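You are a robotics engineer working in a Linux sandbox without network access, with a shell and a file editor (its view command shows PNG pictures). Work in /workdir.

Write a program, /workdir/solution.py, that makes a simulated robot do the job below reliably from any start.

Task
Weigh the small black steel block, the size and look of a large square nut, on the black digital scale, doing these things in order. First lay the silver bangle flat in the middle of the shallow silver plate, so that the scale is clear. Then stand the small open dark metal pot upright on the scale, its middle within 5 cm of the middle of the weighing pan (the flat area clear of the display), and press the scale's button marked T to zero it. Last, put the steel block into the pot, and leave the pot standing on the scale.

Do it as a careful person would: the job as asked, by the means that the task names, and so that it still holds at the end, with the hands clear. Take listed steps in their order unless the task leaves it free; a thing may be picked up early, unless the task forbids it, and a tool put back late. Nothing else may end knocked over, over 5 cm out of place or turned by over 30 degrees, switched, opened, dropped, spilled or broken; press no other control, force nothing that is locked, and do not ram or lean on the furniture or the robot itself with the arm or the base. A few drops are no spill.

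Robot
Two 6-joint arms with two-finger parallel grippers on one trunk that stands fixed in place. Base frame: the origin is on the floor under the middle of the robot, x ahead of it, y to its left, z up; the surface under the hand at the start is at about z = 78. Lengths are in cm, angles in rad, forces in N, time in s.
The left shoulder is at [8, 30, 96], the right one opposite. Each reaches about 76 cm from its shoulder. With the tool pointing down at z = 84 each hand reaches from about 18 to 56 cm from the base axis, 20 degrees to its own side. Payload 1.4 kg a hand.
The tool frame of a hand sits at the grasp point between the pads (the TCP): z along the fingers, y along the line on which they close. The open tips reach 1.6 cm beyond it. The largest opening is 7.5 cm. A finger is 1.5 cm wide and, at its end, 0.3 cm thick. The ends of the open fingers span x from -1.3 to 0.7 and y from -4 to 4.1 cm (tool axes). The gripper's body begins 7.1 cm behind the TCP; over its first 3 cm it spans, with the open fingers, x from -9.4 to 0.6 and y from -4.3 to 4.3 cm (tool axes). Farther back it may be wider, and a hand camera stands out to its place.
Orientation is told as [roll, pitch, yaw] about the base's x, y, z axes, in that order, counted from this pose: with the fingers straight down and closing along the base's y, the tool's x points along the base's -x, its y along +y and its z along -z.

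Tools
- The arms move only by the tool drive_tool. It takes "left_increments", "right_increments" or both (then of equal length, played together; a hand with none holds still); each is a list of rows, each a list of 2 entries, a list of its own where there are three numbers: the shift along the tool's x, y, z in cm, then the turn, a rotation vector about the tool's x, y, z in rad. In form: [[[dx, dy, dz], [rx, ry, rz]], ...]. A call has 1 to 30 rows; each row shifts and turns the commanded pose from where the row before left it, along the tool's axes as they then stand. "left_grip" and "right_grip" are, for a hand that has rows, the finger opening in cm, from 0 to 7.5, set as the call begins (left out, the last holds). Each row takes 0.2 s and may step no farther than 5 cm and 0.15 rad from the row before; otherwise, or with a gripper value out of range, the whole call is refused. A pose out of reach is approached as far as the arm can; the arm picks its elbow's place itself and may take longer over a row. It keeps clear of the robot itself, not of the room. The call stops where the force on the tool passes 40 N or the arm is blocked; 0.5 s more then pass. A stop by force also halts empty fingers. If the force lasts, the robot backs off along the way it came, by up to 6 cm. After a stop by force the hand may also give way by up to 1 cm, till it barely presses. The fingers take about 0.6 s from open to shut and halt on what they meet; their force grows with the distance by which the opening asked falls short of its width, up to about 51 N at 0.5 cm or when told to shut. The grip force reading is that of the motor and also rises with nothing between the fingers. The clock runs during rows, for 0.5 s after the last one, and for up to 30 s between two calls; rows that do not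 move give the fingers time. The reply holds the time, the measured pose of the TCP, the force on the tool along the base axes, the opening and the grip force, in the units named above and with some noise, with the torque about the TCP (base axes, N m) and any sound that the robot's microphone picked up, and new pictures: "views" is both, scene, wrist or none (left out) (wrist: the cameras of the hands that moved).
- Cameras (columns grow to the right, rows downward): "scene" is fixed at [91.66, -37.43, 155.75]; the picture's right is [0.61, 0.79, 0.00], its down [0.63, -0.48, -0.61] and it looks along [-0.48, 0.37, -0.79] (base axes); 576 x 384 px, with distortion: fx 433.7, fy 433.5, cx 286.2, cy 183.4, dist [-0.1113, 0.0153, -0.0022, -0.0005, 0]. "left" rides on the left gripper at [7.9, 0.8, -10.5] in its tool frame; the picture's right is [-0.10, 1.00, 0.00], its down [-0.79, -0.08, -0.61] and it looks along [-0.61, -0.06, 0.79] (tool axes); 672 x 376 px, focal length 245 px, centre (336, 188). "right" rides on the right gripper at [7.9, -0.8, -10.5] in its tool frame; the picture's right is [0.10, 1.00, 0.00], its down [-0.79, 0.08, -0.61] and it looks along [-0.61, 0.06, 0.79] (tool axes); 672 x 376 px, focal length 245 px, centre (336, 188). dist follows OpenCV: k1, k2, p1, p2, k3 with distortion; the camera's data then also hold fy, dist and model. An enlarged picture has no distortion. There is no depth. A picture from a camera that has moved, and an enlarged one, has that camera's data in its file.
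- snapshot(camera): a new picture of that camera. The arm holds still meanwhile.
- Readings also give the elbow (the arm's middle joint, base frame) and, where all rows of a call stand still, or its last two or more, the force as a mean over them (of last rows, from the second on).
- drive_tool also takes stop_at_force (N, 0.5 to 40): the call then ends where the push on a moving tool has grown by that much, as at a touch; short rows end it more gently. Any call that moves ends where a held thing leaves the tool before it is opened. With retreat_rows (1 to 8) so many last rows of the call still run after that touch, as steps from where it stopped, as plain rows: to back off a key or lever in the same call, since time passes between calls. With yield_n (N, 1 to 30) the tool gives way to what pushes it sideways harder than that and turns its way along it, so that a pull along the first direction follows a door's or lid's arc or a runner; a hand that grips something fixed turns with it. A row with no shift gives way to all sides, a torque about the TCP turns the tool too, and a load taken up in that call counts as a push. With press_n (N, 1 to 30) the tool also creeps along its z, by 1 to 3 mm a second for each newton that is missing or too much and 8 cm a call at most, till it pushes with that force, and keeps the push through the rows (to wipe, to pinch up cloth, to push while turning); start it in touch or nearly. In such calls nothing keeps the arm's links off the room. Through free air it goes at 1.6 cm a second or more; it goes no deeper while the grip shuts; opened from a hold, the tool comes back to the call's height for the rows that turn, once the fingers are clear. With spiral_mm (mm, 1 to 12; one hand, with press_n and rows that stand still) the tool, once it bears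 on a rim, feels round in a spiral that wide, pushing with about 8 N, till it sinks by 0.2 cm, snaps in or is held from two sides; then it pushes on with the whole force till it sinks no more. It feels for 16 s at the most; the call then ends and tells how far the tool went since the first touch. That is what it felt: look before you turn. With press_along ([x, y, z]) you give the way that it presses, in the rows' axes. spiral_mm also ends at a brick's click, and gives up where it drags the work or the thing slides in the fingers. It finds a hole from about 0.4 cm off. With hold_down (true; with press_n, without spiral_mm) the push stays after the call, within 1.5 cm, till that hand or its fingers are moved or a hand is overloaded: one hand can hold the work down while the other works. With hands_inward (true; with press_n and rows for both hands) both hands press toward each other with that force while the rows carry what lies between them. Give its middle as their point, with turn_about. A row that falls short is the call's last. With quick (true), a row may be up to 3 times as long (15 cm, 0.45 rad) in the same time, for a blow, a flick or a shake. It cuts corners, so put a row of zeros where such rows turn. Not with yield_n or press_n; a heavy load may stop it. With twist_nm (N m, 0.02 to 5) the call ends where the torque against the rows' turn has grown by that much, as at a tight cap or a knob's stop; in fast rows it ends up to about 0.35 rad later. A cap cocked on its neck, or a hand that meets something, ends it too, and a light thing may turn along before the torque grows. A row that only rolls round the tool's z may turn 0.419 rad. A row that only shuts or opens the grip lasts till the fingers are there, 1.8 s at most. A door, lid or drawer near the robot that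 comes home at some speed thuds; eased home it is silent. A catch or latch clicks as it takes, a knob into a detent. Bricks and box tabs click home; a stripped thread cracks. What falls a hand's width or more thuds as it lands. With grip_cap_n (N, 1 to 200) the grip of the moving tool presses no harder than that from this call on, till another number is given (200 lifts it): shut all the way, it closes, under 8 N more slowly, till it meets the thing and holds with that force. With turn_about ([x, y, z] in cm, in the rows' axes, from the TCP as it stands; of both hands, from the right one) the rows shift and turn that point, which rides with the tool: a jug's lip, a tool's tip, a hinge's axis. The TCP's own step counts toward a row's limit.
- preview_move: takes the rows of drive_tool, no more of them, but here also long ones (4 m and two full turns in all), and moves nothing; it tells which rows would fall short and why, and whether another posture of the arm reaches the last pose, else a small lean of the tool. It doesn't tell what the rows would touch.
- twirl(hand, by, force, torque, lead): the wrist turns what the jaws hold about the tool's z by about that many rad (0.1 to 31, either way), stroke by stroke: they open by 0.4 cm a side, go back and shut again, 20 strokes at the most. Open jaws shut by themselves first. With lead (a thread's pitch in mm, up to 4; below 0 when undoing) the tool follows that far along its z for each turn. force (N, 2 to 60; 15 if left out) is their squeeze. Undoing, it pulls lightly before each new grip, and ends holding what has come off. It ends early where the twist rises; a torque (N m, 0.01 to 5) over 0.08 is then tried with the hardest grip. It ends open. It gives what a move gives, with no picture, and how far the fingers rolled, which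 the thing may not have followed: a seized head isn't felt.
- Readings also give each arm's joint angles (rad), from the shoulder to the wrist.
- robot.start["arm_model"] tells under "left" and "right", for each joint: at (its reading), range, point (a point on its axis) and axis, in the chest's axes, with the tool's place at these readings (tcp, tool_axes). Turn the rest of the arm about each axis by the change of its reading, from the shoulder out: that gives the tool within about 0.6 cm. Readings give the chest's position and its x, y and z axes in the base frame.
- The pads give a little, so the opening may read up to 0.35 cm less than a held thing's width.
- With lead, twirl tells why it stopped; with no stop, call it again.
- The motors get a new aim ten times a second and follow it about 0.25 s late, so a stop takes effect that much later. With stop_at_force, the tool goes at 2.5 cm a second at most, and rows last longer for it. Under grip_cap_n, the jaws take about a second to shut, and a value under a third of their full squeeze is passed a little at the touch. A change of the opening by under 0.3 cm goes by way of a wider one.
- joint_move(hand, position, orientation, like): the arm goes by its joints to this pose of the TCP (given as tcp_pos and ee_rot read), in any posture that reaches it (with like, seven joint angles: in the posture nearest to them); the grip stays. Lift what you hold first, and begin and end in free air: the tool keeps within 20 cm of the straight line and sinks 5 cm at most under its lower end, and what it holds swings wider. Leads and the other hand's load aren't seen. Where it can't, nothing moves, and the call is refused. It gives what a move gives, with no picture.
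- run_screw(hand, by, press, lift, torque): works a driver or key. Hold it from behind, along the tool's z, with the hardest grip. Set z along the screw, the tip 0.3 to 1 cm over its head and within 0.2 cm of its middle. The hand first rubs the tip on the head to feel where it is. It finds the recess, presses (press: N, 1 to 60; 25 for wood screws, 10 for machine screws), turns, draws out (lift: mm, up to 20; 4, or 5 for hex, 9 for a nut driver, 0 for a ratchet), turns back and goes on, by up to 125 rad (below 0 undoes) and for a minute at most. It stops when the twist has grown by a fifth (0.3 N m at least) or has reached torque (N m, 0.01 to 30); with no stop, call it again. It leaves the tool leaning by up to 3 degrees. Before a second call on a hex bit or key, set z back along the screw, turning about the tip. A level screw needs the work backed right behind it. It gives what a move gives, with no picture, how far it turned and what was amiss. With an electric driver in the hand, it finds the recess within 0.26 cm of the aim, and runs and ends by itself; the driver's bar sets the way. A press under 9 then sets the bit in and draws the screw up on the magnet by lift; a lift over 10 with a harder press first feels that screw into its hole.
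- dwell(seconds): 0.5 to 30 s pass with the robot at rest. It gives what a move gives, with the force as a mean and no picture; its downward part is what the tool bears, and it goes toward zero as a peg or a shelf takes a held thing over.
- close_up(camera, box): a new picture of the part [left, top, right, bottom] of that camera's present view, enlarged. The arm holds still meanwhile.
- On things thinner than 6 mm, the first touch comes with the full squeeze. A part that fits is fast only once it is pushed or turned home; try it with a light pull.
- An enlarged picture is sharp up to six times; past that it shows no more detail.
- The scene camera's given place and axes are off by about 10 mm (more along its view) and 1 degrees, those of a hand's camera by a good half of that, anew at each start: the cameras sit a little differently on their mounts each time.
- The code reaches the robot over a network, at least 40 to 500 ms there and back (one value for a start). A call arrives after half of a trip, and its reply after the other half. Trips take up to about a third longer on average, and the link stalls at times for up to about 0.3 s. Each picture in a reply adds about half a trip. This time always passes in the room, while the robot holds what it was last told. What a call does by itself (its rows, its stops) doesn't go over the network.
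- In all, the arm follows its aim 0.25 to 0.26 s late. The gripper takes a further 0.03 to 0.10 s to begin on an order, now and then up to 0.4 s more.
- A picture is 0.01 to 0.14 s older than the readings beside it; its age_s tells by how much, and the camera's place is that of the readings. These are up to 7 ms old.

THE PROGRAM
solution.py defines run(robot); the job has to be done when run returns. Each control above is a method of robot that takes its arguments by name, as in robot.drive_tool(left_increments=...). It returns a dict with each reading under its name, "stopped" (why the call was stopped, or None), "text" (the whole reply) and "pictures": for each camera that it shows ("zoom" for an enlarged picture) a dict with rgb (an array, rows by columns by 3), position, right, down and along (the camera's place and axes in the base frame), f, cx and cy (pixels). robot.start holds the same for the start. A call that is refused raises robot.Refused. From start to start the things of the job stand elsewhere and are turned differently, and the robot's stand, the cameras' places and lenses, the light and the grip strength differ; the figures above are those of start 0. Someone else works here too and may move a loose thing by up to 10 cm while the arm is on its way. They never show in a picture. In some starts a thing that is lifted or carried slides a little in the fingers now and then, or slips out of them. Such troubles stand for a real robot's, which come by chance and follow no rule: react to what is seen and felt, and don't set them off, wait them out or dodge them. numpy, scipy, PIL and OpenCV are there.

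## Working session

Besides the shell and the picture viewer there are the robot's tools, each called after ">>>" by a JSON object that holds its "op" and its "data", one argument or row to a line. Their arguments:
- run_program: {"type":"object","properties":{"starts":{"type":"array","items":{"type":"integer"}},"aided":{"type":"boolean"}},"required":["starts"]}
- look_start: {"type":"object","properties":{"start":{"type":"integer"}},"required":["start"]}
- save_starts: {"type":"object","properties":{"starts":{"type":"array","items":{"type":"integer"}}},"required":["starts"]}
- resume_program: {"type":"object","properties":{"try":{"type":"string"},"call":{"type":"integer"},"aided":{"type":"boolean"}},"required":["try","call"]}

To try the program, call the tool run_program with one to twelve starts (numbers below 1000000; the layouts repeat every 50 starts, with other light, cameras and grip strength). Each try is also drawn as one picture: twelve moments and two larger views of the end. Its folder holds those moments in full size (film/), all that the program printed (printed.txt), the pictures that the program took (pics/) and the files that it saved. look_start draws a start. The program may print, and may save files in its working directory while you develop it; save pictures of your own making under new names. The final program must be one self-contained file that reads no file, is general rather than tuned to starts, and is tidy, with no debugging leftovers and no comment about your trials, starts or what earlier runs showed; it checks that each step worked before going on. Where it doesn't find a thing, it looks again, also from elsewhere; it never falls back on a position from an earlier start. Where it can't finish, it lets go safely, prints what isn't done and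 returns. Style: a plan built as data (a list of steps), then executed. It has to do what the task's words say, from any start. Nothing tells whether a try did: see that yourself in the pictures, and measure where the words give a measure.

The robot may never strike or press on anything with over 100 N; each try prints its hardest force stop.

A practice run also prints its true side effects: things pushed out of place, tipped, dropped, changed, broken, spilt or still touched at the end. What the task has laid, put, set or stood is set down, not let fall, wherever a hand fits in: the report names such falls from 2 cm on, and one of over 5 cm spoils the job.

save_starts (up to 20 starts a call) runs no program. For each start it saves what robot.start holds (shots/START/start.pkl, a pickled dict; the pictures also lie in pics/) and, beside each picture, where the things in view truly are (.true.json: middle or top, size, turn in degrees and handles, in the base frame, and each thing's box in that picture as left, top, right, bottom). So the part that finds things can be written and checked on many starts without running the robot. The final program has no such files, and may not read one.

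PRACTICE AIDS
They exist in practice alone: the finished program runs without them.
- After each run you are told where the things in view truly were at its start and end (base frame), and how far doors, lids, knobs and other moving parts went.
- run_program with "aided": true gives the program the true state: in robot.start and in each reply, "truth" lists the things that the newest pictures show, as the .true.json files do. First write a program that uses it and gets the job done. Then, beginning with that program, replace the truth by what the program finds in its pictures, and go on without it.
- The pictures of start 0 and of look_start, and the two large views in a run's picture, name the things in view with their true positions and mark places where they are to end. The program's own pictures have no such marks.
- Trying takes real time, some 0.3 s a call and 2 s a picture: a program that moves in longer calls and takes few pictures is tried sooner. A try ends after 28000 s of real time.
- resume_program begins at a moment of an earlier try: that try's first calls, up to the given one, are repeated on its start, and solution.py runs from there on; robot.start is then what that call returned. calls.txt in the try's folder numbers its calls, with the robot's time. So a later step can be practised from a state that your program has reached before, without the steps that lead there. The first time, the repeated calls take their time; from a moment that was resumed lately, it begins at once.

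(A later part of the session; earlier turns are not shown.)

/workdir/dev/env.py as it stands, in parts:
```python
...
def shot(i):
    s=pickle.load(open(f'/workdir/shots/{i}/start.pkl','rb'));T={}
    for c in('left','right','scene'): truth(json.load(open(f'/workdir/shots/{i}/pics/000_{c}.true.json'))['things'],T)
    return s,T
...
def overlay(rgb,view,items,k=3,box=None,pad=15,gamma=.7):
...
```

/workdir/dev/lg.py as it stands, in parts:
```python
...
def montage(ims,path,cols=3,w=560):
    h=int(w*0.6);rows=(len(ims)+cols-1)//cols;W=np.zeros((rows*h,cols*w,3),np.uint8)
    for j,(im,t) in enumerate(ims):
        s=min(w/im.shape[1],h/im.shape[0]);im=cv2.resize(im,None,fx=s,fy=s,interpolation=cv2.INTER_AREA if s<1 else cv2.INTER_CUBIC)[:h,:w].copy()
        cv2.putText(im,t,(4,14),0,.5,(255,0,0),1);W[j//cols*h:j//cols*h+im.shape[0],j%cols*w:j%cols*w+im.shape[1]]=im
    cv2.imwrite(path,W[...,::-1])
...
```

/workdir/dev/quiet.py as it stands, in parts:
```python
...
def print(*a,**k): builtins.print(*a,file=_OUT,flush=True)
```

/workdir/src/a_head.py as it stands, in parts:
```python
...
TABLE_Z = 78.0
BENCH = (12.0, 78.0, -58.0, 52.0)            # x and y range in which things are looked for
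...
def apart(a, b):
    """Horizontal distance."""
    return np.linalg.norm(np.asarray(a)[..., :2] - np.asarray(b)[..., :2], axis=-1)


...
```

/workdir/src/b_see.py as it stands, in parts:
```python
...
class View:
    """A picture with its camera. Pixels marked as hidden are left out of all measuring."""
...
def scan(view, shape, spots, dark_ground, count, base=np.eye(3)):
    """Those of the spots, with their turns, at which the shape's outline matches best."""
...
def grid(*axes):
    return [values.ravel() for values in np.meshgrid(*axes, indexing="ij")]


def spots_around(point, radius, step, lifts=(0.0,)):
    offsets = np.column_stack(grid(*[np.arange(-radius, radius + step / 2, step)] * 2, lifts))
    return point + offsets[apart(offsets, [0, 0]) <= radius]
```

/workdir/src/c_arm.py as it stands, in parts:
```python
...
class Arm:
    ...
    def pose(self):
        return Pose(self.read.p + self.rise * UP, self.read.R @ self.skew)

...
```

```bash
cd /workdir && cat dev/aided_job.py; cat dev/spy.py dev/quiet.py dev/lg.py dev/env.py dev/t_fing.py
```

```text
NAMES={'scale':'scale','bangle':'silver bangle','plate':'silver offering plate','pot':'punch pot','block':'steel die block'}
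HALF={'scale':.9,'bangle':.42,'plate':.8,'pot':2.75,'block':.8}
def grid(*axes):
    return [g.ravel() for g in np.meshgrid(*axes, indexing='ij')]
class Job:
    def __init__(s,robot):
        s.robot=robot;s.arms=[Arm(robot,h) for h in('left','right')];s.things={};s.see(robot.start)
    def see(s,r):
        T={t['name']:t for t in r['truth']}
        if 'silver plate' in T and 'silver offering plate' not in T: T['silver offering plate']=dict(centre=np.array(T['silver plate']['top'])+[0,0,.3],yaw=0,tilt=0)
        for n,m in NAMES.items():
            if m in T:
                t=T[m];P=Pose(np.array(t['centre'])-HALF[n]*UP,spin(np.radians(t['yaw']+(90 if n=='scale' else 0))))
                if n in s.things and not s.robot.tag.startswith((n+'_held',n+'_over',n+'_left')) and (apart(P.p,s.things[n].p)>.25 or t['tilt']>3): print('   MOVED',s.robot.tag,n,s.things[n].p,'->',P.p,t['tilt'])
                s.things[n]=P
    def look(s,cam,tag):
        s.robot.tag=tag;s.see(s.robot.snapshot(camera=cam))
    def zoom(s,point,half,tag):
        p=s.robot.start['pictures']['scene'];d=point-p['position'];z=d@p['along']
        u=np.array([p['f']*(d@p['right'])/z+p['cx'],p['f']*(d@p['down'])/z+p['cy']]);h=half*p['f']/z*np.array([1.5,1]);u=np.clip(u,h,[576,384]-h)
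        s.robot.tag=tag;s.see(s.robot.close_up(camera='scene',box=[int(v) for v in np.r_[u-h,u+h]]))
    def others(s,*n): return {k:v for k,v in s.things.items() if k not in n}
    def travel(s,a,goal,opening=None):
        a.move(*route(s.things,a.pose,goal,hand_points(max(a.opening,opening or 0)),3.5),opening=opening,step=3.5)
    def park(s,a): s.travel(a,Pose(np.array([22,34*a.sign,100.]),hand_turn(0.,0.)),7.5)
    def poses(s,a,name,point,tilt,side,opening,ex):
        h,t=grid(np.radians(np.arange(-105,106,7.5)),tilt)
        cost=0.3*h**2
        if name=='block' and side is not None:
            yaw=s.things['block'].yaw
            k,t,l=grid(np.arange(4),tilt,np.radians([-15,-8,0,8,15]));h=(yaw+k*np.pi/2-a.bearing(point)+np.pi)%(2*np.pi)-np.pi
            cost=.2*h**2+.5*(k%2)+(l/.2)**2;R=hand_turn(h+a.bearing(point),t,l)
        else: R=hand_turn(h+a.bearing(point),t)
        if name=='bangle': p=point+UP*0-R@np.array([.45,0,1.6])*[1,1,0]+UP*(1.6*np.cos(t)+.6*np.abs(np.sin(t)))[:,None]+side*BANGLE_RADIUS*R[...,1]
        elif name=='pot': p=point+UP*3.6-R@np.array([0,0,.4])
        elif name=='block': p=point-R@np.array([0,0,1.3])*[1,1,0]+UP*(1.6*np.cos(t)+.6*np.abs(np.sin(t)))[:,None]
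        elif name=='button': p=point-R@np.array([0,0,1.6])
        cost=cost+a.strain(p,R)+a.strain(p-6*R[...,2]+UP,R)+crowding(s.others(*ex),p,R,opening)+((t-{'bangle':.15,'pot':.3,'block':.3,'button':.1}[name])/.5)**2
        i=cost.argmin();return cost[i],Pose(p[i],R[i]),t[i],h[i]
    def approach(s,a,name,f,opening):
        for k in range(3):
            g=f()[1];s.travel(a,g.shifted(-7*g.R[:,2]+UP),opening);s.look(a.side,name+'_high')
            c,g2,t,h=f()
            if apart(g.p,g2.p)<1.5:break
        g=g2;print(name,a.side,'cost %.2f tilt %.0f head %.0f'%(c,np.degrees(t),np.degrees(h)),g.p)
        a.steer(g.shifted(-(3.5 if name=='pot' else 2.5)*g.R[:,2]+.5*UP));s.look(a.side,name+'_low')
        return f()[1]
    def carry(s,name,dest):
        op={'bangle':2.8,'pot':7.5,'block':4.2}[name]
        best=min(((s.poses(a,name,s.things[name].p+(.6*UP if name=='block' else 0),[t],sd,op,[name])[0]+s.poses(a,name,dest(),[t] if name!='block' else np.radians(np.arange(0,46,5)),sd if name!='block' else None,2,[name,'pot'])[0],i,t,sd) for i,a in enumerate(s.arms) for t in np.radians(np.arange(0,48,3)) for sd in((-1,1) if name=='bangle' else (0,))))
        a=s.arms[best[1]];t,sd=best[2:]
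        g=s.approach(a,name,lambda:s.poses(a,name,s.things[name].p+(.6*UP if name=='block' else 0),[t],sd,op,[name]),op)
        if name=='bangle':
            a.steer(g.shifted(-1*g.R[:,2]));c=a.touch_down(g.p[2]-1);print(' touch',c,a.pose.p-g.p,a.read.p-a.aim.p);a.ease()
        else: a.steer(g);print(' at',a.pose.p-g.p)
        a.grip(0);print(' width',a.width,a.pose.p-g.p)
        a.nudge(3.5*UP);s.look(a.side,name+'_held');print(' width',a.width,'in hand',a.pose.to_local(s.things[name].p))
        tl=[t] if name!='block' else np.radians(np.arange(0,46,5))
        f=lambda:s.poses(a,name,dest(),tl,sd if name!='block' else None,2,[name,'pot'])
        c,g,t2,h=f();print(' place cost %.2f tilt %.0f head %.0f'%(c,np.degrees(t2),np.degrees(h)),g.p)
        load=a.pose.to_local(s.things[name].p+np.array([[0,0,0],[1,0,0],[-1,0,0],[0,1,0],[0,-1,0]])*(1.2 if name=='block' else 3.4))
        hv=g.shifted(UP*(6.5 if name=='block' else 3)-(3*unit(g.R[:,2]*[1,1,0]+1e-3*-g.R[:,0]) if name!='pot' else 0))
        a.move(*route(s.others(name),a.pose,hv,np.vstack([hand_points(2),load]),1.5),step=2.1)
        s.look(a.side,name+'_over');print(' width',a.width,'in hand',a.pose.to_local(s.things[name].p))
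        c,g,t2,h=f()
        if name=='block':
            g=g.shifted(-.5*unit(-g.R[:,0]*[1,1,0])*(.38-t2)/.2)
            a.steer(g.shifted(5.5*UP));s.look(a.side,'block_over2');a.steer(g.shifted(2.5*UP))
        else:
            g=g.shifted((dest()-g.to_world(a.pose.to_local(s.things[name].p)))*[1,1,0])
            a.steer(g.shifted(2.5*UP));a.steer(g.shifted(1*UP))
        c=a.touch_down(g.p[2]-1.5);print(' touch',c,a.pose.p-g.p,a.read.p-a.aim.p);a.ease()
        print('  ',name,s.things[name].p,'dest',dest())
        a.grip({'bangle':1.9,'pot':7.5,'block':a.width+.7}[name])
        a.move(a.pose.shifted(UP*6-(2*unit(a.pose.R[:,2]*[1,1,0]) if name=='pot' else 0)) ,step=1.5)
        s.look(a.side,name+'_left');print('  ',name,s.things[name].p,'dest',dest())
        s.park(a);s.look('scene',name+'_done');s.zoom(dest(),13,name+'_donez')
    def press(s):
        f=lambda a:s.poses(a,'button',s.things['scale'].to_world(BUTTON_TOP),np.radians(np.arange(0,40,5)),0,0,[])
        a=min(s.arms,key=lambda a:f(a)[0]);g=s.approach(a,'button',lambda:f(a),0)
        a.steer(g.shifted(1*UP));c=a.touch_down(g.p[2]-1.5);print(' touch',c,a.pose.p-g.p,a.read.p-a.aim.p)
        a.move(a.pose.shifted(UP*7));s.look(a.side,'button_left');s.park(a);s.zoom(s.things['scale'].to_world(DISPLAY_MIDDLE),10,'button_donez')
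def run(robot):
    robot=Spy(robot);np.set_printoptions(precision=2,suppress=True)
    try:
        j=Job(robot)
        for a in j.arms: j.park(a);j.look(a.side,'park')
        j.look('scene','survey')
        for f in (lambda:j.carry('bangle',lambda:j.things['plate'].p+WELL_FLOOR*UP),lambda:j.carry('pot',lambda:j.things['scale'].to_world(PAN_MIDDLE)),j.press,lambda:j.carry('block',lambda:j.things['pot'].p+1.3*UP)):
            for k in range(3):
                try: f();break
                except Setback as e:
                    print('SETBACK',e)
                    for a in j.arms:
                        if a.pose.p[2]<97: j.look(a.side,'slip');a.move(a.pose.shifted(5*UP));j.park(a)
                    j.look('scene','slip')
    finally: robot.save()
import pickle
class Spy:
    def __init__(s,robot):
        s.r=robot;s.start=robot.start;s.Refused=robot.Refused;s.log=[];s.tag='start';s.last=robot.start;s.note('start',{},robot.start)
    def note(s,name,k,r):
        e={a:b for a,b in r.items() if a not in('pictures',)}
        e['pictures']={c:{**p,'rgb':cv2.imencode('.png',p['rgb'])[1]} for c,p in (r.get('pictures') or {}).items()}
        if 'time_s' in r and 'left_tcp_pos' in r: s.last=r
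        s.log.append(dict(call=name,args=k,tag=s.tag,reply=e,state={a:b for a,b in s.last.items() if a.startswith(('left_','right_','time'))}))
        if r.get('stopped'): print('  [stop %d]'%(len(s.log)-1),r['stopped'])
        for l in r['text'].split('\n'):
            if 'out of reach' in l or 'sound' in l or 'heard' in l: print('  [%d]'%(len(s.log)-1),l)
    def __getattr__(s,name):
        def f(**k):
            r=getattr(s.r,name)(**k);s.note(name,k,r);return r
        return f
    def save(s): pickle.dump(s.log,open('log.pkl','wb'))
import builtins
_OUT=open('out.txt','w')
def print(*a,**k): builtins.print(*a,file=_OUT,flush=True)
import pickle,sys,glob,cv2,numpy as np
def load(run):
    d=glob.glob(f'/workdir/runs/{int(run):03d}_*')[0] if str(run).isdigit() else run
    return pickle.load(open(d+'/log.pkl','rb'))
def pic(e):
    c,p=list(e['reply']['pictures'].items())[0]
    return {**p,'rgb':cv2.imdecode(p['rgb'],1)}
def montage(ims,path,cols=3,w=560):
    h=int(w*0.6);rows=(len(ims)+cols-1)//cols;W=np.zeros((rows*h,cols*w,3),np.uint8)
    for j,(im,t) in enumerate(ims):
        s=min(w/im.shape[1],h/im.shape[0]);im=cv2.resize(im,None,fx=s,fy=s,interpolation=cv2.INTER_AREA if s<1 else cv2.INTER_CUBIC)[:h,:w].copy()
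        cv2.putText(im,t,(4,14),0,.5,(255,0,0),1);W[j//cols*h:j//cols*h+im.shape[0],j%cols*w:j%cols*w+im.shape[1]]=im
    cv2.imwrite(path,W[...,::-1])
if __name__=='__main__':
    L=load(sys.argv[2]);np.set_printoptions(precision=2,suppress=True)
    if sys.argv[1]=='calls':
        for i in range(int(sys.argv[3]),min(len(L),int(sys.argv[4]))):
            e=L[i];r=e['reply'];hs=[h for h in('left','right') if h+'_increments' in e['args']]
            if hs:
                h=hs[0];rows=e['args'][h+'_increments']
                print(i,h[0],r['time_s'],len(rows),'sum',np.sum([x[0] for x in rows],0),'p',r[h+'_tcp_pos'],'F',r[h+'_force'],'w',r[h+'_grip_width'],r[h+'_grip_force'],r['stopped'] or '',r.get('heard',''))
            else: print(i,e['call'],e['args'],e['tag'])
    else:
        sel=sys.argv[3:]
        montage([(pic(e)['rgb'],f"{i} {e['tag']}") for i,e in enumerate(L) if e['reply']['pictures'] and i and (not sel or e['tag'] in sel or str(i) in sel)],'/workdir/dev/w.png')
import sys,glob,pickle,json,time
sys.path.insert(0,'/workdir/dev')
from lg import *
exec(''.join(open(f).read() for f in sorted(glob.glob('/workdir/src/*.py'))))
np.set_printoptions(precision=2,suppress=True,linewidth=200)
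NAMES={'scale':'scale','bangle':'silver bangle','plate':'silver offering plate','pot':'punch pot','block':'steel die block'}
HALF={'scale':.9,'bangle':.42,'plate':.8,'pot':2.75,'block':.8}
def truth(lst,out=None):
    out={} if out is None else out
    T={t['name']:t for t in lst}
    if 'silver plate' in T and 'silver offering plate' not in T: T['silver offering plate']=dict(centre=np.array(T['silver plate']['top'])+[0,0,.3],yaw=0,tilt=0)
    for n,m in NAMES.items():
        if m in T:
            t=T[m];out[n]=Pose(np.array(t['centre'])-HALF[n]*UP,spin(np.radians(t['yaw']+(90 if n=='scale' else 0))));out[n].t=t['tilt']
    return out
def shot(i):
    s=pickle.load(open(f'/workdir/shots/{i}/start.pkl','rb'));T={}
    for c in('left','right','scene'): truth(json.load(open(f'/workdir/shots/{i}/pics/000_{c}.true.json'))['things'],T)
    return s,T
def readpose(r,h): return Pose(np.array(r[h+'_tcp_pos'],float),Rotation.from_euler('xyz',r[h+'_ee_rot']).as_matrix()@FINGERS_DOWN)
def overlay(rgb,view,items,k=3,box=None,pad=15,gamma=.7):
    uvs=[]
    for name,pose,dark in items:
        e=SHAPES[name].edges(pose.to_local(view.eye.p),dark);uvs.append(view.project(pose.to_world(e.points)))
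    u=np.vstack(uvs);H,W=rgb.shape[:2]
    x0,y0,x1,y1=box or (int(np.clip(u[:,0].min()-pad,0,W-20)),int(np.clip(u[:,1].min()-pad,0,H-20)),int(np.clip(u[:,0].max()+pad,20,W)),int(np.clip(u[:,1].max()+pad,20,H)))
    k=min(560/(x1-x0),336/(y1-y0))
    im=cv2.resize((255*(rgb[y0:y1,x0:x1]/255.)**gamma).astype(np.uint8),None,fx=k,fy=k,interpolation=cv2.INTER_CUBIC)
    for p in u:
        q=((p-[x0,y0]+.5)*k-.5).round().astype(int)
        if abs(q).max()<5000: cv2.circle(im,tuple(q),1,(255,0,0),-1)
    return im
from env import *
ims=[];D=[]
for i in range(20):
    s,T=shot(i)
    for h in('left','right'):
        p=s['pictures'][h];v=View(p);tool=readpose(s,h)
        v.eye=Pose(tool.to_local(v.eye.p),tool.R.T@v.eye.R)
        t=time.time()
        g=scan(v,SHAPES['fingers'],spots_around(np.zeros(3),1.8,.2,np.arange(-1.6,1.7,.2)),False,3)
        m=max((fit(v,SHAPES['fingers'],q,False,(5,.01)) for q in g),key=lambda m:m.found)
        print(i,h[0],m.apparent.p,np.degrees(rotvec(m.apparent.R)),'%.2f %.1fs'%(m.found,time.time()-t));D.append(m.apparent.p)
        if i<3: ims.append((overlay(p['rgb'],v,[('fingers',m.apparent,False)]),f'{i}{h}'))
print(np.mean(D,0),np.std(D,0));montage(ims,'dev/w.png',2)
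```

```bash
cd /workdir && python3 dev/lg.py pics runs/005_start3 park survey bangle_high bangle_low bangle_held bangle_over bangle_left pot_high pot_low pot_held pot_over pot_left && cp dev/w.png dev/w1.png && python3 dev/lg.py pics runs/005_start3 button_high button_low button_left button_donez block_high block_low block_held block_over block_over2 block_left block_done block_donez; nproc; free -g
```

```text
2
               total        used        free      shared  buff/cache   available
Mem:               3           0           3           0           0           3
Swap:              0           0           0
```

View /workdir/dev/w1.png

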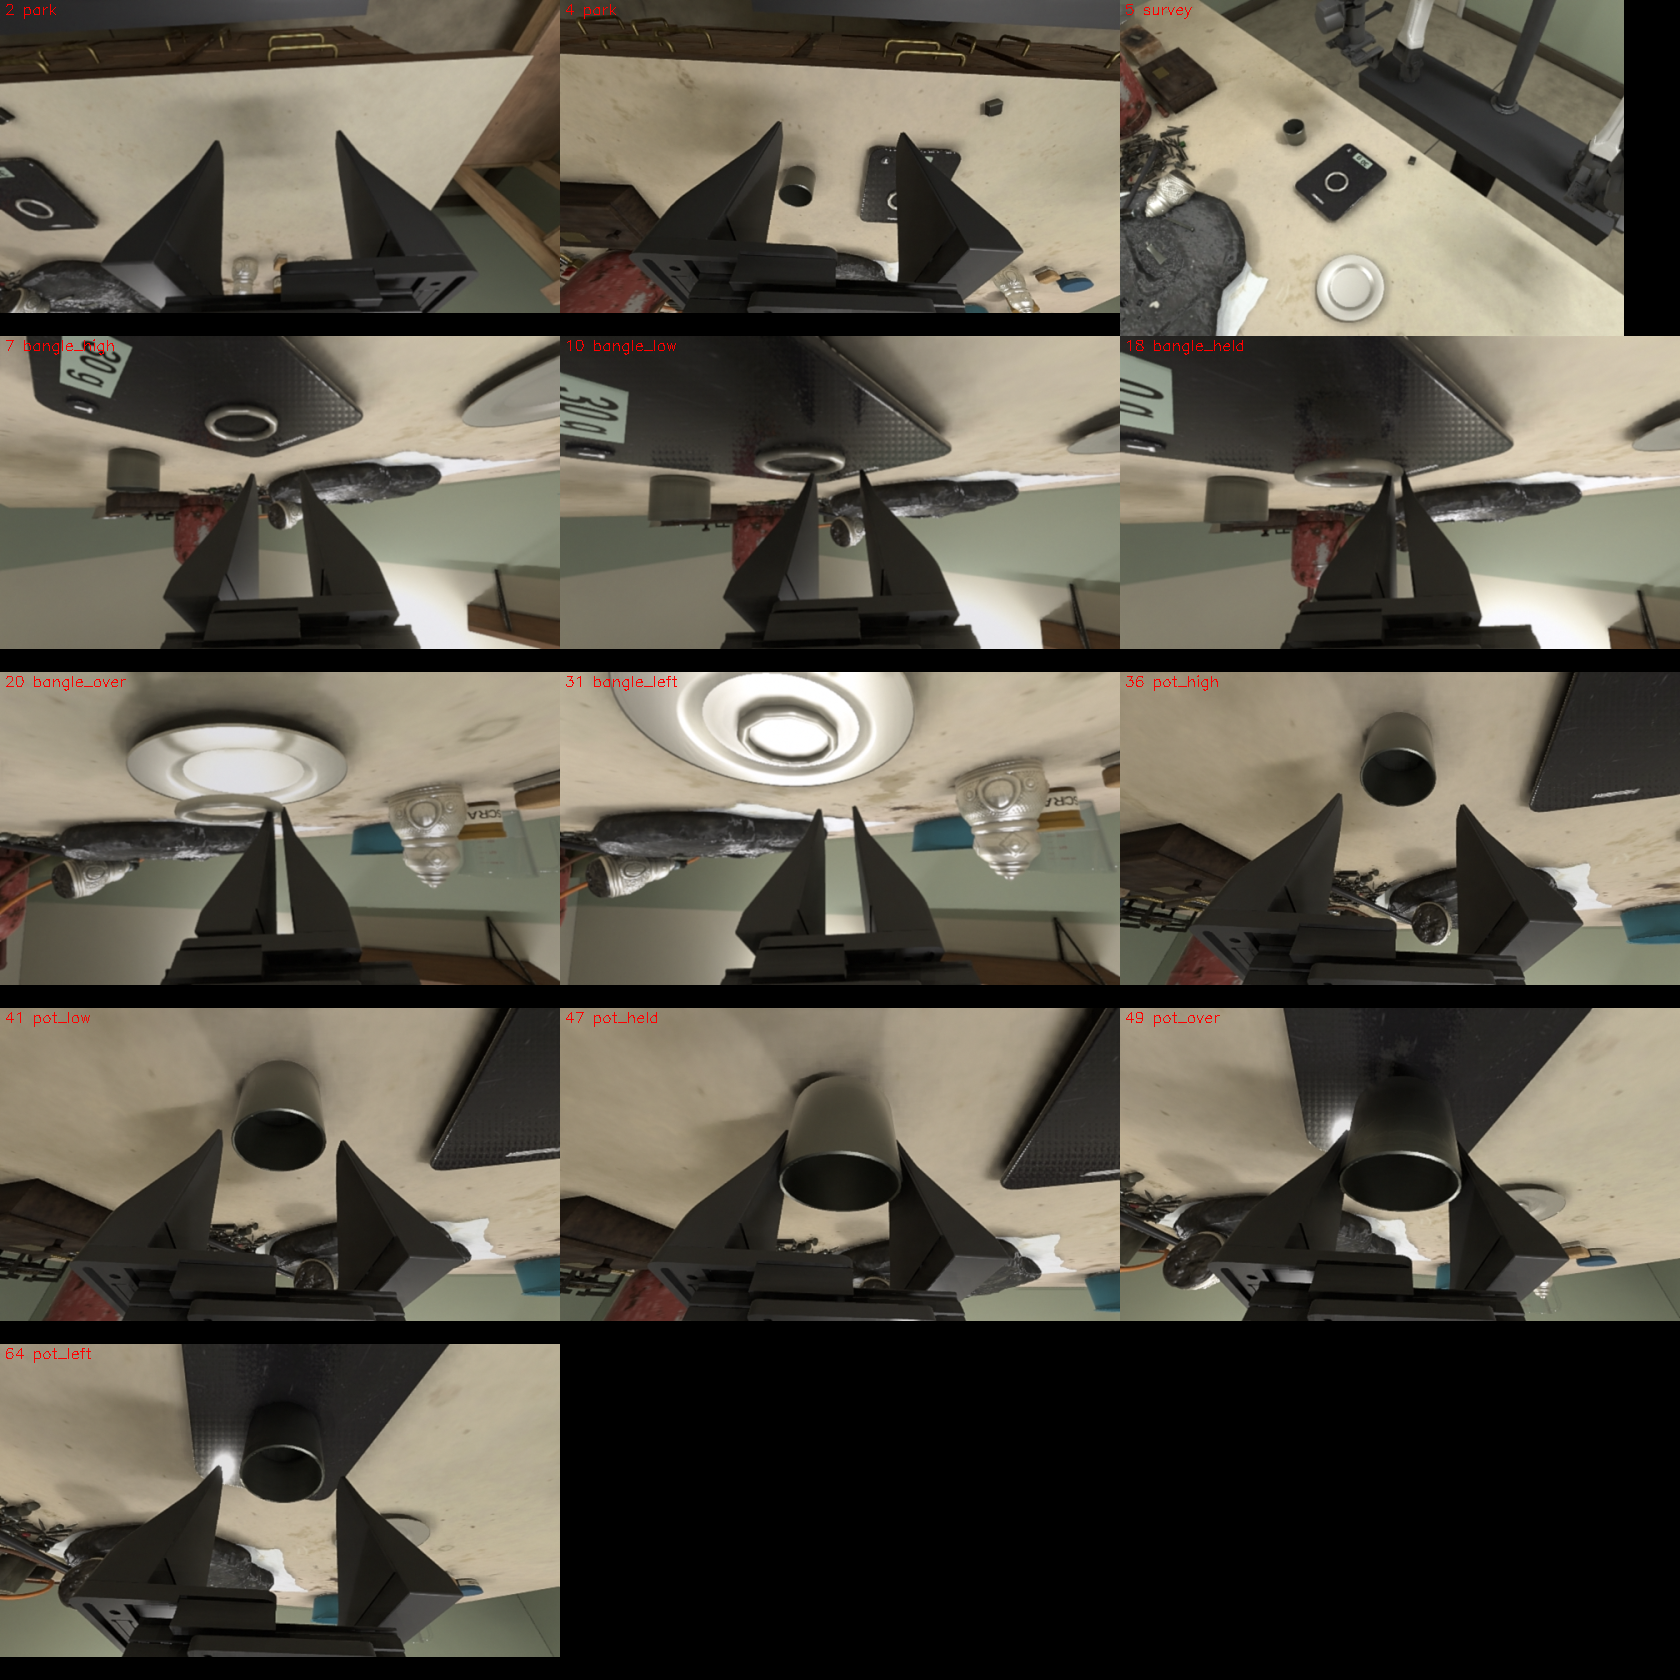

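View /workdir/dev/w.png

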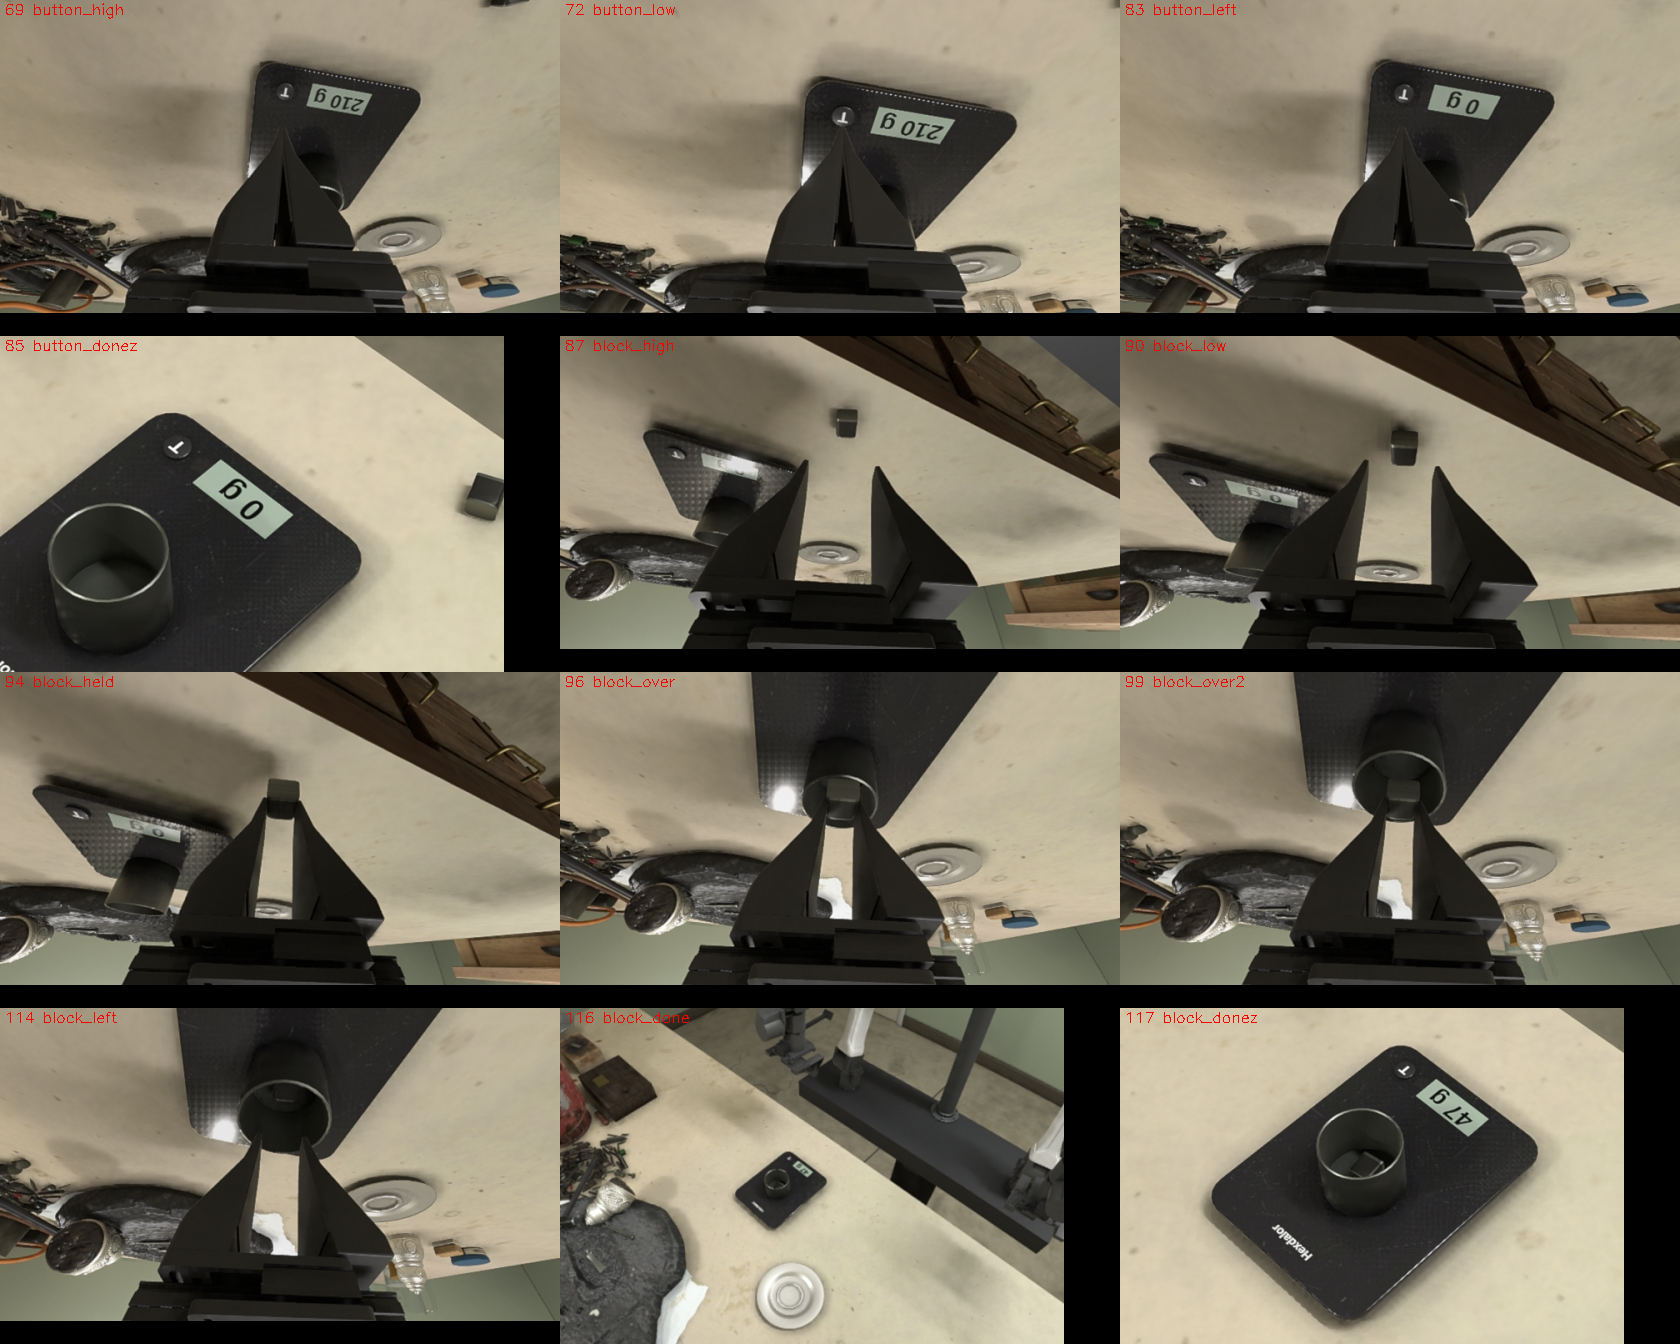

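```bash
cd /workdir && cat > dev/t_scene.py <<'E'
from env import *
names=sys.argv[1].split(',')
ims=[]
for i in range(20):
    s,T=shot(i);p=s['pictures']['scene'];v=View(p)
    for n in names:
        sh=SHAPES[n];t=time.time()
        if n=='bangle': spots=spots_around(T['bangle'].p,10,sh.grid)
        else:
            spots=np.column_stack(grid(np.arange(BENCH[0],BENCH[1],sh.grid),np.arange(BENCH[2],BENCH[3],sh.grid),[TABLE_Z]))
            spots=spots[np.minimum(apart(spots,[6,30]),apart(spots,[6,-30]))<72]
        dark=n=='bangle'
        G=scan(v,sh,spots,dark,6);t1=time.time()-t
        M=[fit(v,sh,g,dark,(.01,.001)) for g in G]
        out=[]
        for m in M:
            d=apart(m.pose.p,T[n].p) if n in T else 99
            out.append(('*' if d<4 else ' ')+'%.2f/%.1f'%(m.found,m.visible)+('(%.0f,%.0f)'%tuple(m.pose.p[:2]) if d>=4 and m.found>.6 else ''))
        m=max(M,key=lambda m:m.found*m.visible)
        print(i,n,'%.1f %.1fs'%(t1,time.time()-t),(m.pose.p-T[n].p)[:2] if n in T else None,'%.0f'%np.degrees(m.pose.yaw-T[n].yaw) if n in('scale','block') and n in T else '',*out)
        ims.append((overlay(p['rgb'],v,[(n,m.pose,dark)]),f'{i}{n}'))
montage(ims,'dev/w.png',5,330)
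E
python3 dev/t_scene.py scale
```

```text
0 scale 1.3 1.4s [-2.5  -1.21] 1  0.61/1.0(42,-10) *0.97/1.0  0.38/1.0 *0.40/1.0  0.61/1.0(42,-10)  0.37/1.0
1 scale 1.4 1.5s [-0.76 -3.04] -0 *0.88/1.0  0.58/1.0  0.42/1.0  0.40/1.0  0.41/1.0  0.47/1.0
2 scale 1.3 1.4s [-0.09 -1.79] 0 *0.93/1.0 *0.46/1.0 *0.76/1.0  0.42/1.0  0.33/1.0  0.30/1.0
3 scale 1.3 1.4s [ 0.38 -0.72] 1 *0.95/1.0 *0.56/1.0 *0.46/1.0  0.38/1.0  0.48/1.0 *0.56/1.0
4 scale 1.4 1.4s [0.99 1.26] -1 *0.92/1.0  0.51/1.0  0.39/1.0 *0.22/1.0  0.44/1.0  0.35/1.0
5 scale 1.3 1.4s [-1.48 -0.25] 0 *0.47/1.0 *0.91/1.0 *0.37/1.0  0.35/1.0  0.58/1.0  0.57/1.0
6 scale 1.3 1.4s [1.85 0.97] -1 *0.97/1.0 *0.45/1.0  0.34/1.0  0.38/1.0  0.35/1.0  0.34/1.0
7 scale 1.2 1.3s [-0.69 -2.85] 1 *0.96/1.0  0.48/1.0  0.49/1.0 *0.41/1.0  0.53/1.0  0.34/1.0
8 scale 1.6 1.7s [-0.34 -0.19] -0 *0.93/1.0 *0.49/1.0 *0.44/1.0  0.37/1.0  0.38/1.0  0.37/1.0
9 scale 1.5 1.5s [-1.98  0.97] 0 *0.69/1.0  0.38/1.0  0.35/1.0 *0.43/1.0  0.32/1.0  0.32/1.0
10 scale 1.3 1.4s [-0.89 -1.14] -1 *0.85/1.0  0.47/1.0 *0.46/1.0  0.39/1.0  0.51/1.0  0.42/1.0
11 scale 1.3 1.4s [ 0.37 -0.22] 1 *0.90/1.0 *0.59/1.0 *0.49/1.0  0.25/1.0 *0.27/1.0  0.27/1.0
12 scale 1.4 1.5s [ 1.13 -0.32] 1 *0.93/1.0  0.41/1.0  0.45/1.0 *0.72/1.0  0.31/1.0  0.24/1.0
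13 scale 1.1 1.2s [-0.06 -0.07] 0 *0.83/1.0  0.58/1.0  0.39/1.0  0.45/1.0 *0.48/1.0  0.44/1.0
14 scale 1.1 1.2s [2.11 2.46] -0 *0.97/1.0  0.39/1.0  0.47/1.0  0.62/1.0(45,2)  0.32/1.0  0.52/1.0
15 scale 1.4 1.5s [-1.47 -1.15] 0 *0.97/1.0 *0.43/1.0 *0.98/1.0  0.45/1.0  0.45/1.0  0.33/1.0
16 scale 1.3 1.4s [ 0.39 -0.38] -1 *0.89/1.0 *0.45/1.0 *0.42/1.0 *0.40/1.0  0.37/1.0  0.45/1.0
17 scale 1.3 1.4s [-1.04  1.1 ] 1 *0.98/1.0  0.44/1.0 *0.35/1.0  0.44/1.0  0.30/1.0  0.39/1.0
18 scale 1.1 1.1s [-2.22  0.27] -1 *0.92/1.0  0.45/1.0 *0.92/1.0  0.40/1.0  0.37/1.0  0.36/1.0
19 scale 1.3 1.4s [-1.16  1.21] -2 *0.95/1.0  0.57/1.0 *0.47/1.0  0.44/1.0  0.38/1.0  0.42/1.0
```

View /workdir/dev/w.png

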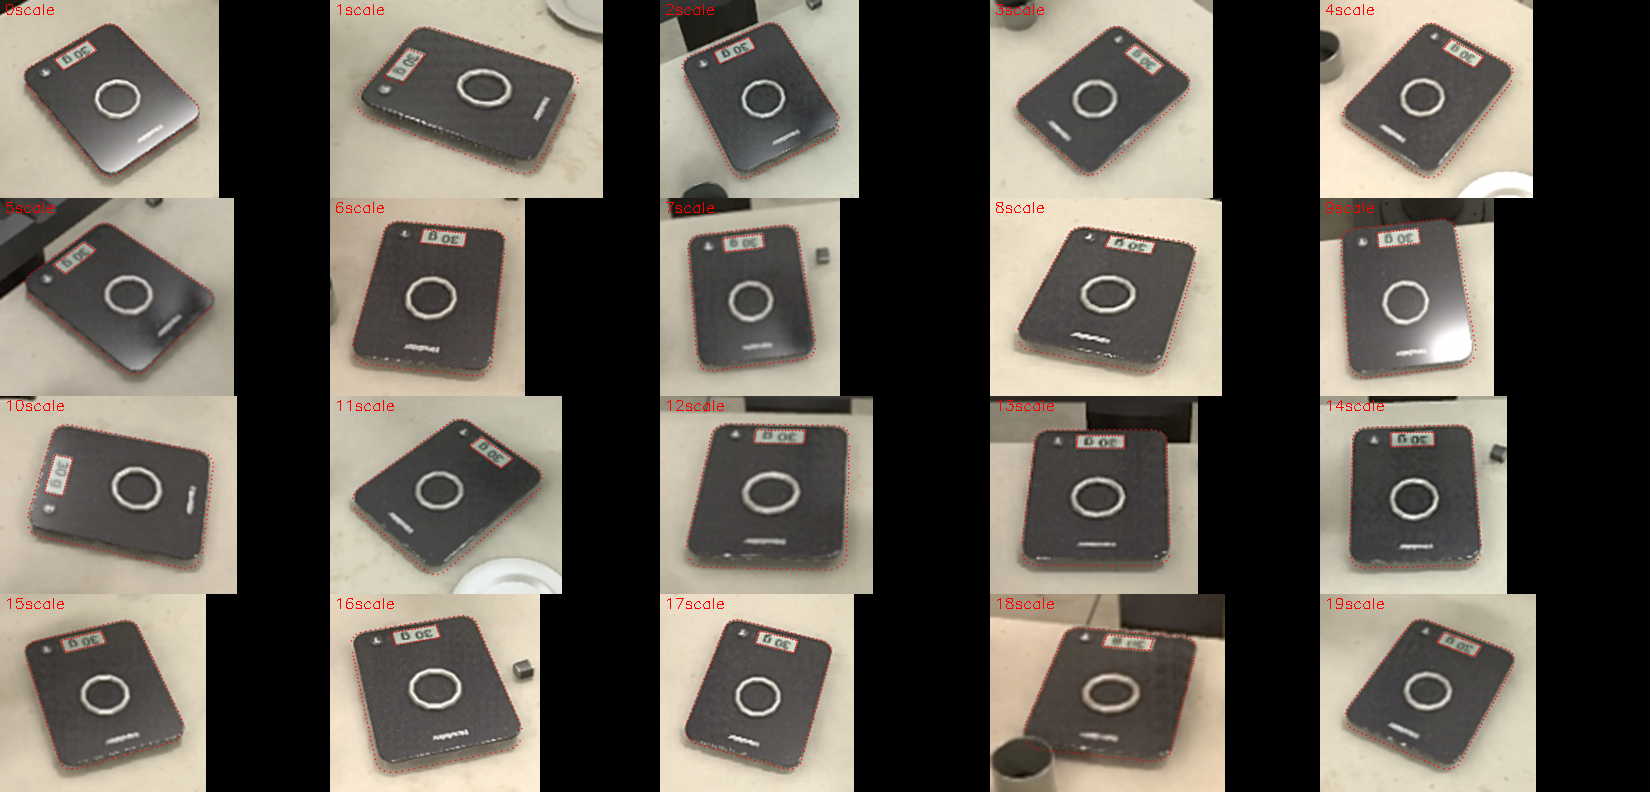

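```bash
cd /workdir && python3 dev/t_scene.py plate && cp dev/w.png dev/w1.png && python3 dev/t_scene.py pot
```

```text
0 plate 0.2 0.3s [-2.22 -1.2 ]  *0.92/1.0 *0.49/1.0 *0.92/1.0 *0.92/1.0 *0.37/1.0  0.38/1.0
1 plate 0.2 0.3s [-1.43 -4.  ]   0.70/1.0(66,21)  0.84/1.0(65,22)  0.79/1.0(65,22)  0.65/1.0(66,21)  0.53/1.0  0.53/1.0
2 plate 0.2 0.3s [-0.5  -2.01]  *0.73/1.0 *0.68/1.0 *0.70/1.0 *0.33/1.0 *0.34/1.0 *0.70/1.0
3 plate 0.2 0.3s [ 0.41 -0.35]  *0.92/1.0 *0.56/1.0 *0.92/1.0 *0.48/1.0 *0.92/1.0 *0.57/1.0
4 plate 0.2 0.3s [1.05 0.66]  *0.79/1.0 *0.80/1.0 *0.80/1.0  0.33/1.0 *0.28/1.0  0.30/1.0
5 plate 0.2 0.3s [-1.08 -0.41]  *0.89/1.0 *0.51/1.0 *0.89/1.0 *0.34/1.0 *0.89/1.0 *0.89/1.0
6 plate 0.2 0.3s [2.37 0.83]  *0.87/1.0 *0.87/1.0 *0.87/1.0  0.26/1.0 *0.27/1.0  0.27/1.0
7 plate 0.2 0.3s [-0.98 -3.15]  *0.87/1.0 *0.87/1.0 *0.33/1.0 *0.87/1.0 *0.87/1.0  0.32/1.0
8 plate 0.2 0.3s [-0.02 -0.35]  *0.86/1.0 *0.72/1.0 *0.46/1.0 *0.82/1.0 *0.40/1.0 *0.86/1.0
9 plate 0.2 0.3s [-1.92  0.37]  *0.71/1.0  0.32/1.0 *0.71/1.0 *0.28/1.0 *0.71/1.0 *0.71/1.0
10 plate 0.2 0.3s [-1.19 -1.85]  *0.87/1.0 *0.72/1.0 *0.85/1.0 *0.72/1.0  0.51/1.0 *0.88/1.0
11 plate 0.2 0.3s [ 0.03 -0.56]  *0.78/1.0 *0.78/1.0 *0.66/1.0 *0.38/1.0 *0.34/1.0 *0.78/1.0
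12 plate 0.2 0.3s [ 0.6  -0.76]  *0.82/1.0 *0.61/1.0 *0.82/1.0 *0.34/1.0 *0.80/1.0 *0.27/1.0
13 plate 0.2 0.3s [ 0.21 -0.05]  *0.88/1.0 *0.88/1.0 *0.46/1.0 *0.48/1.0 *0.79/1.0 *0.44/1.0
14 plate 0.2 0.3s [2.16 2.48]  *0.94/1.0  0.34/1.0 *0.94/1.0 *0.94/1.0  0.33/1.0  0.39/1.0
15 plate 0.2 0.3s [-0.7  -1.22]  *0.93/1.0 *0.49/1.0 *0.93/1.0 *0.93/1.0 *0.30/1.0 *0.31/1.0
16 plate 0.2 0.3s [ 0.55 -0.68]  *0.83/1.0 *0.52/1.0 *0.84/1.0 *0.32/1.0 *0.83/1.0 *0.83/1.0
17 plate 0.2 0.3s [-0.76  1.45]  *0.96/1.0 *0.96/1.0 *0.96/1.0  0.32/1.0 *0.34/1.0 *0.96/1.0
18 plate 0.2 0.3s [0.23 0.7 ]  *0.91/1.0 *0.48/1.0 *0.37/1.0 *0.34/1.0 *0.91/1.0  0.47/1.0
19 plate 0.2 0.3s [-0.12  1.15]  *0.88/1.0 *0.88/1.0 *0.28/1.0 *0.28/1.0 *0.88/1.0 *0.32/1.0
0 pot 0.3 0.4s [-1.63 -1.32]  *0.79/1.0 *0.80/1.0 *0.56/1.0  0.58/1.0  0.45/1.0  0.33/1.0
1 pot 0.2 0.3s [-0.64 -1.91]  *0.82/1.0  0.54/1.0 *0.82/1.0  0.49/1.0  0.47/1.0 *0.83/1.0
2 pot 0.3 0.3s [-0.13 -1.38]  *0.78/1.0 *0.68/1.0 *0.53/1.0  0.49/1.0  0.44/1.0  0.50/1.0
3 pot 0.3 0.3s [ 0.5  -0.84]  *0.88/1.0 *0.60/1.0  0.43/1.0  0.50/1.0  0.38/1.0 *0.83/1.0
4 pot 0.2 0.3s [0.55 1.22]  *0.70/1.0  0.57/1.0  0.44/1.0  0.48/1.0  0.57/1.0  0.39/1.0
5 pot 0.2 0.3s [-0.75 -0.5 ]  *0.75/1.0 *0.69/1.0 *0.46/1.0  0.55/1.0  0.37/1.0 *0.36/1.0
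6 pot 0.2 0.3s [1.55 0.86]  *0.90/1.0  0.56/1.0 *0.88/1.0 *0.90/1.0  0.47/1.0  0.53/1.0
7 pot 0.2 0.3s [-0.57 -2.57]  *0.80/1.0 *0.71/1.0  0.60/1.0(46,9)  0.58/1.0  0.43/1.0 *0.87/1.0
8 pot 0.2 0.3s [-0.71 -0.33]  *0.93/1.0 *0.44/1.0  0.42/1.0 *0.95/1.0  0.44/1.0  0.39/1.0
9 pot 0.2 0.3s [-1.88  1.26]  *0.70/1.0 *0.53/1.0  0.47/1.0  0.38/1.0  0.31/1.0  0.47/1.0
10 pot 0.2 0.3s [-0.54 -2.43]  *0.76/1.0 *0.71/1.0  0.55/1.0 *0.71/1.0 *0.49/1.0  0.56/1.0
11 pot 0.2 0.3s [0.37 0.04]  *0.79/1.0 *0.79/1.0  0.56/1.0  0.38/1.0  0.54/1.0  0.45/1.0
12 pot 0.2 0.3s [ 0.76 -0.23]  *0.75/1.0  0.58/1.0 *0.71/1.0  0.45/1.0  0.35/1.0  0.44/1.0
13 pot 0.2 0.3s [ 0.15 -0.15]  *0.98/1.0 *0.98/1.0  0.60/1.0  0.61/1.0(44,-27)  0.45/1.0  0.42/1.0
14 pot 0.2 0.3s [2.19 2.49]  *0.83/1.0  0.64/1.0(48,-16) *0.57/1.0  0.53/1.0 *0.57/1.0  0.56/1.0
15 pot 0.3 0.4s [-0.86 -1.31]  *0.79/1.0 *0.80/1.0 *0.53/1.0  0.40/1.0  0.53/1.0  0.52/1.0
16 pot 0.2 0.3s [ 0.06 -0.05]  *0.85/1.0  0.50/1.0 *0.87/1.0  0.43/1.0  0.42/1.0  0.42/1.0
17 pot 0.2 0.3s [-0.13  1.18]  *0.85/1.0  0.66/1.0(58,-34) *0.84/1.0 *0.52/1.0 *0.55/1.0 *0.52/1.0
18 pot 0.2 0.3s [-1.53 -0.14]  *0.96/1.0 *0.94/1.0  0.45/1.0  0.64/1.0(75,42)  0.52/1.0  0.45/1.0
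19 pot 0.2 0.3s [-2.2   0.49]  *0.95/1.0 *0.94/1.0  0.33/1.0  0.38/1.0  0.31/1.0  0.52/1.0
```

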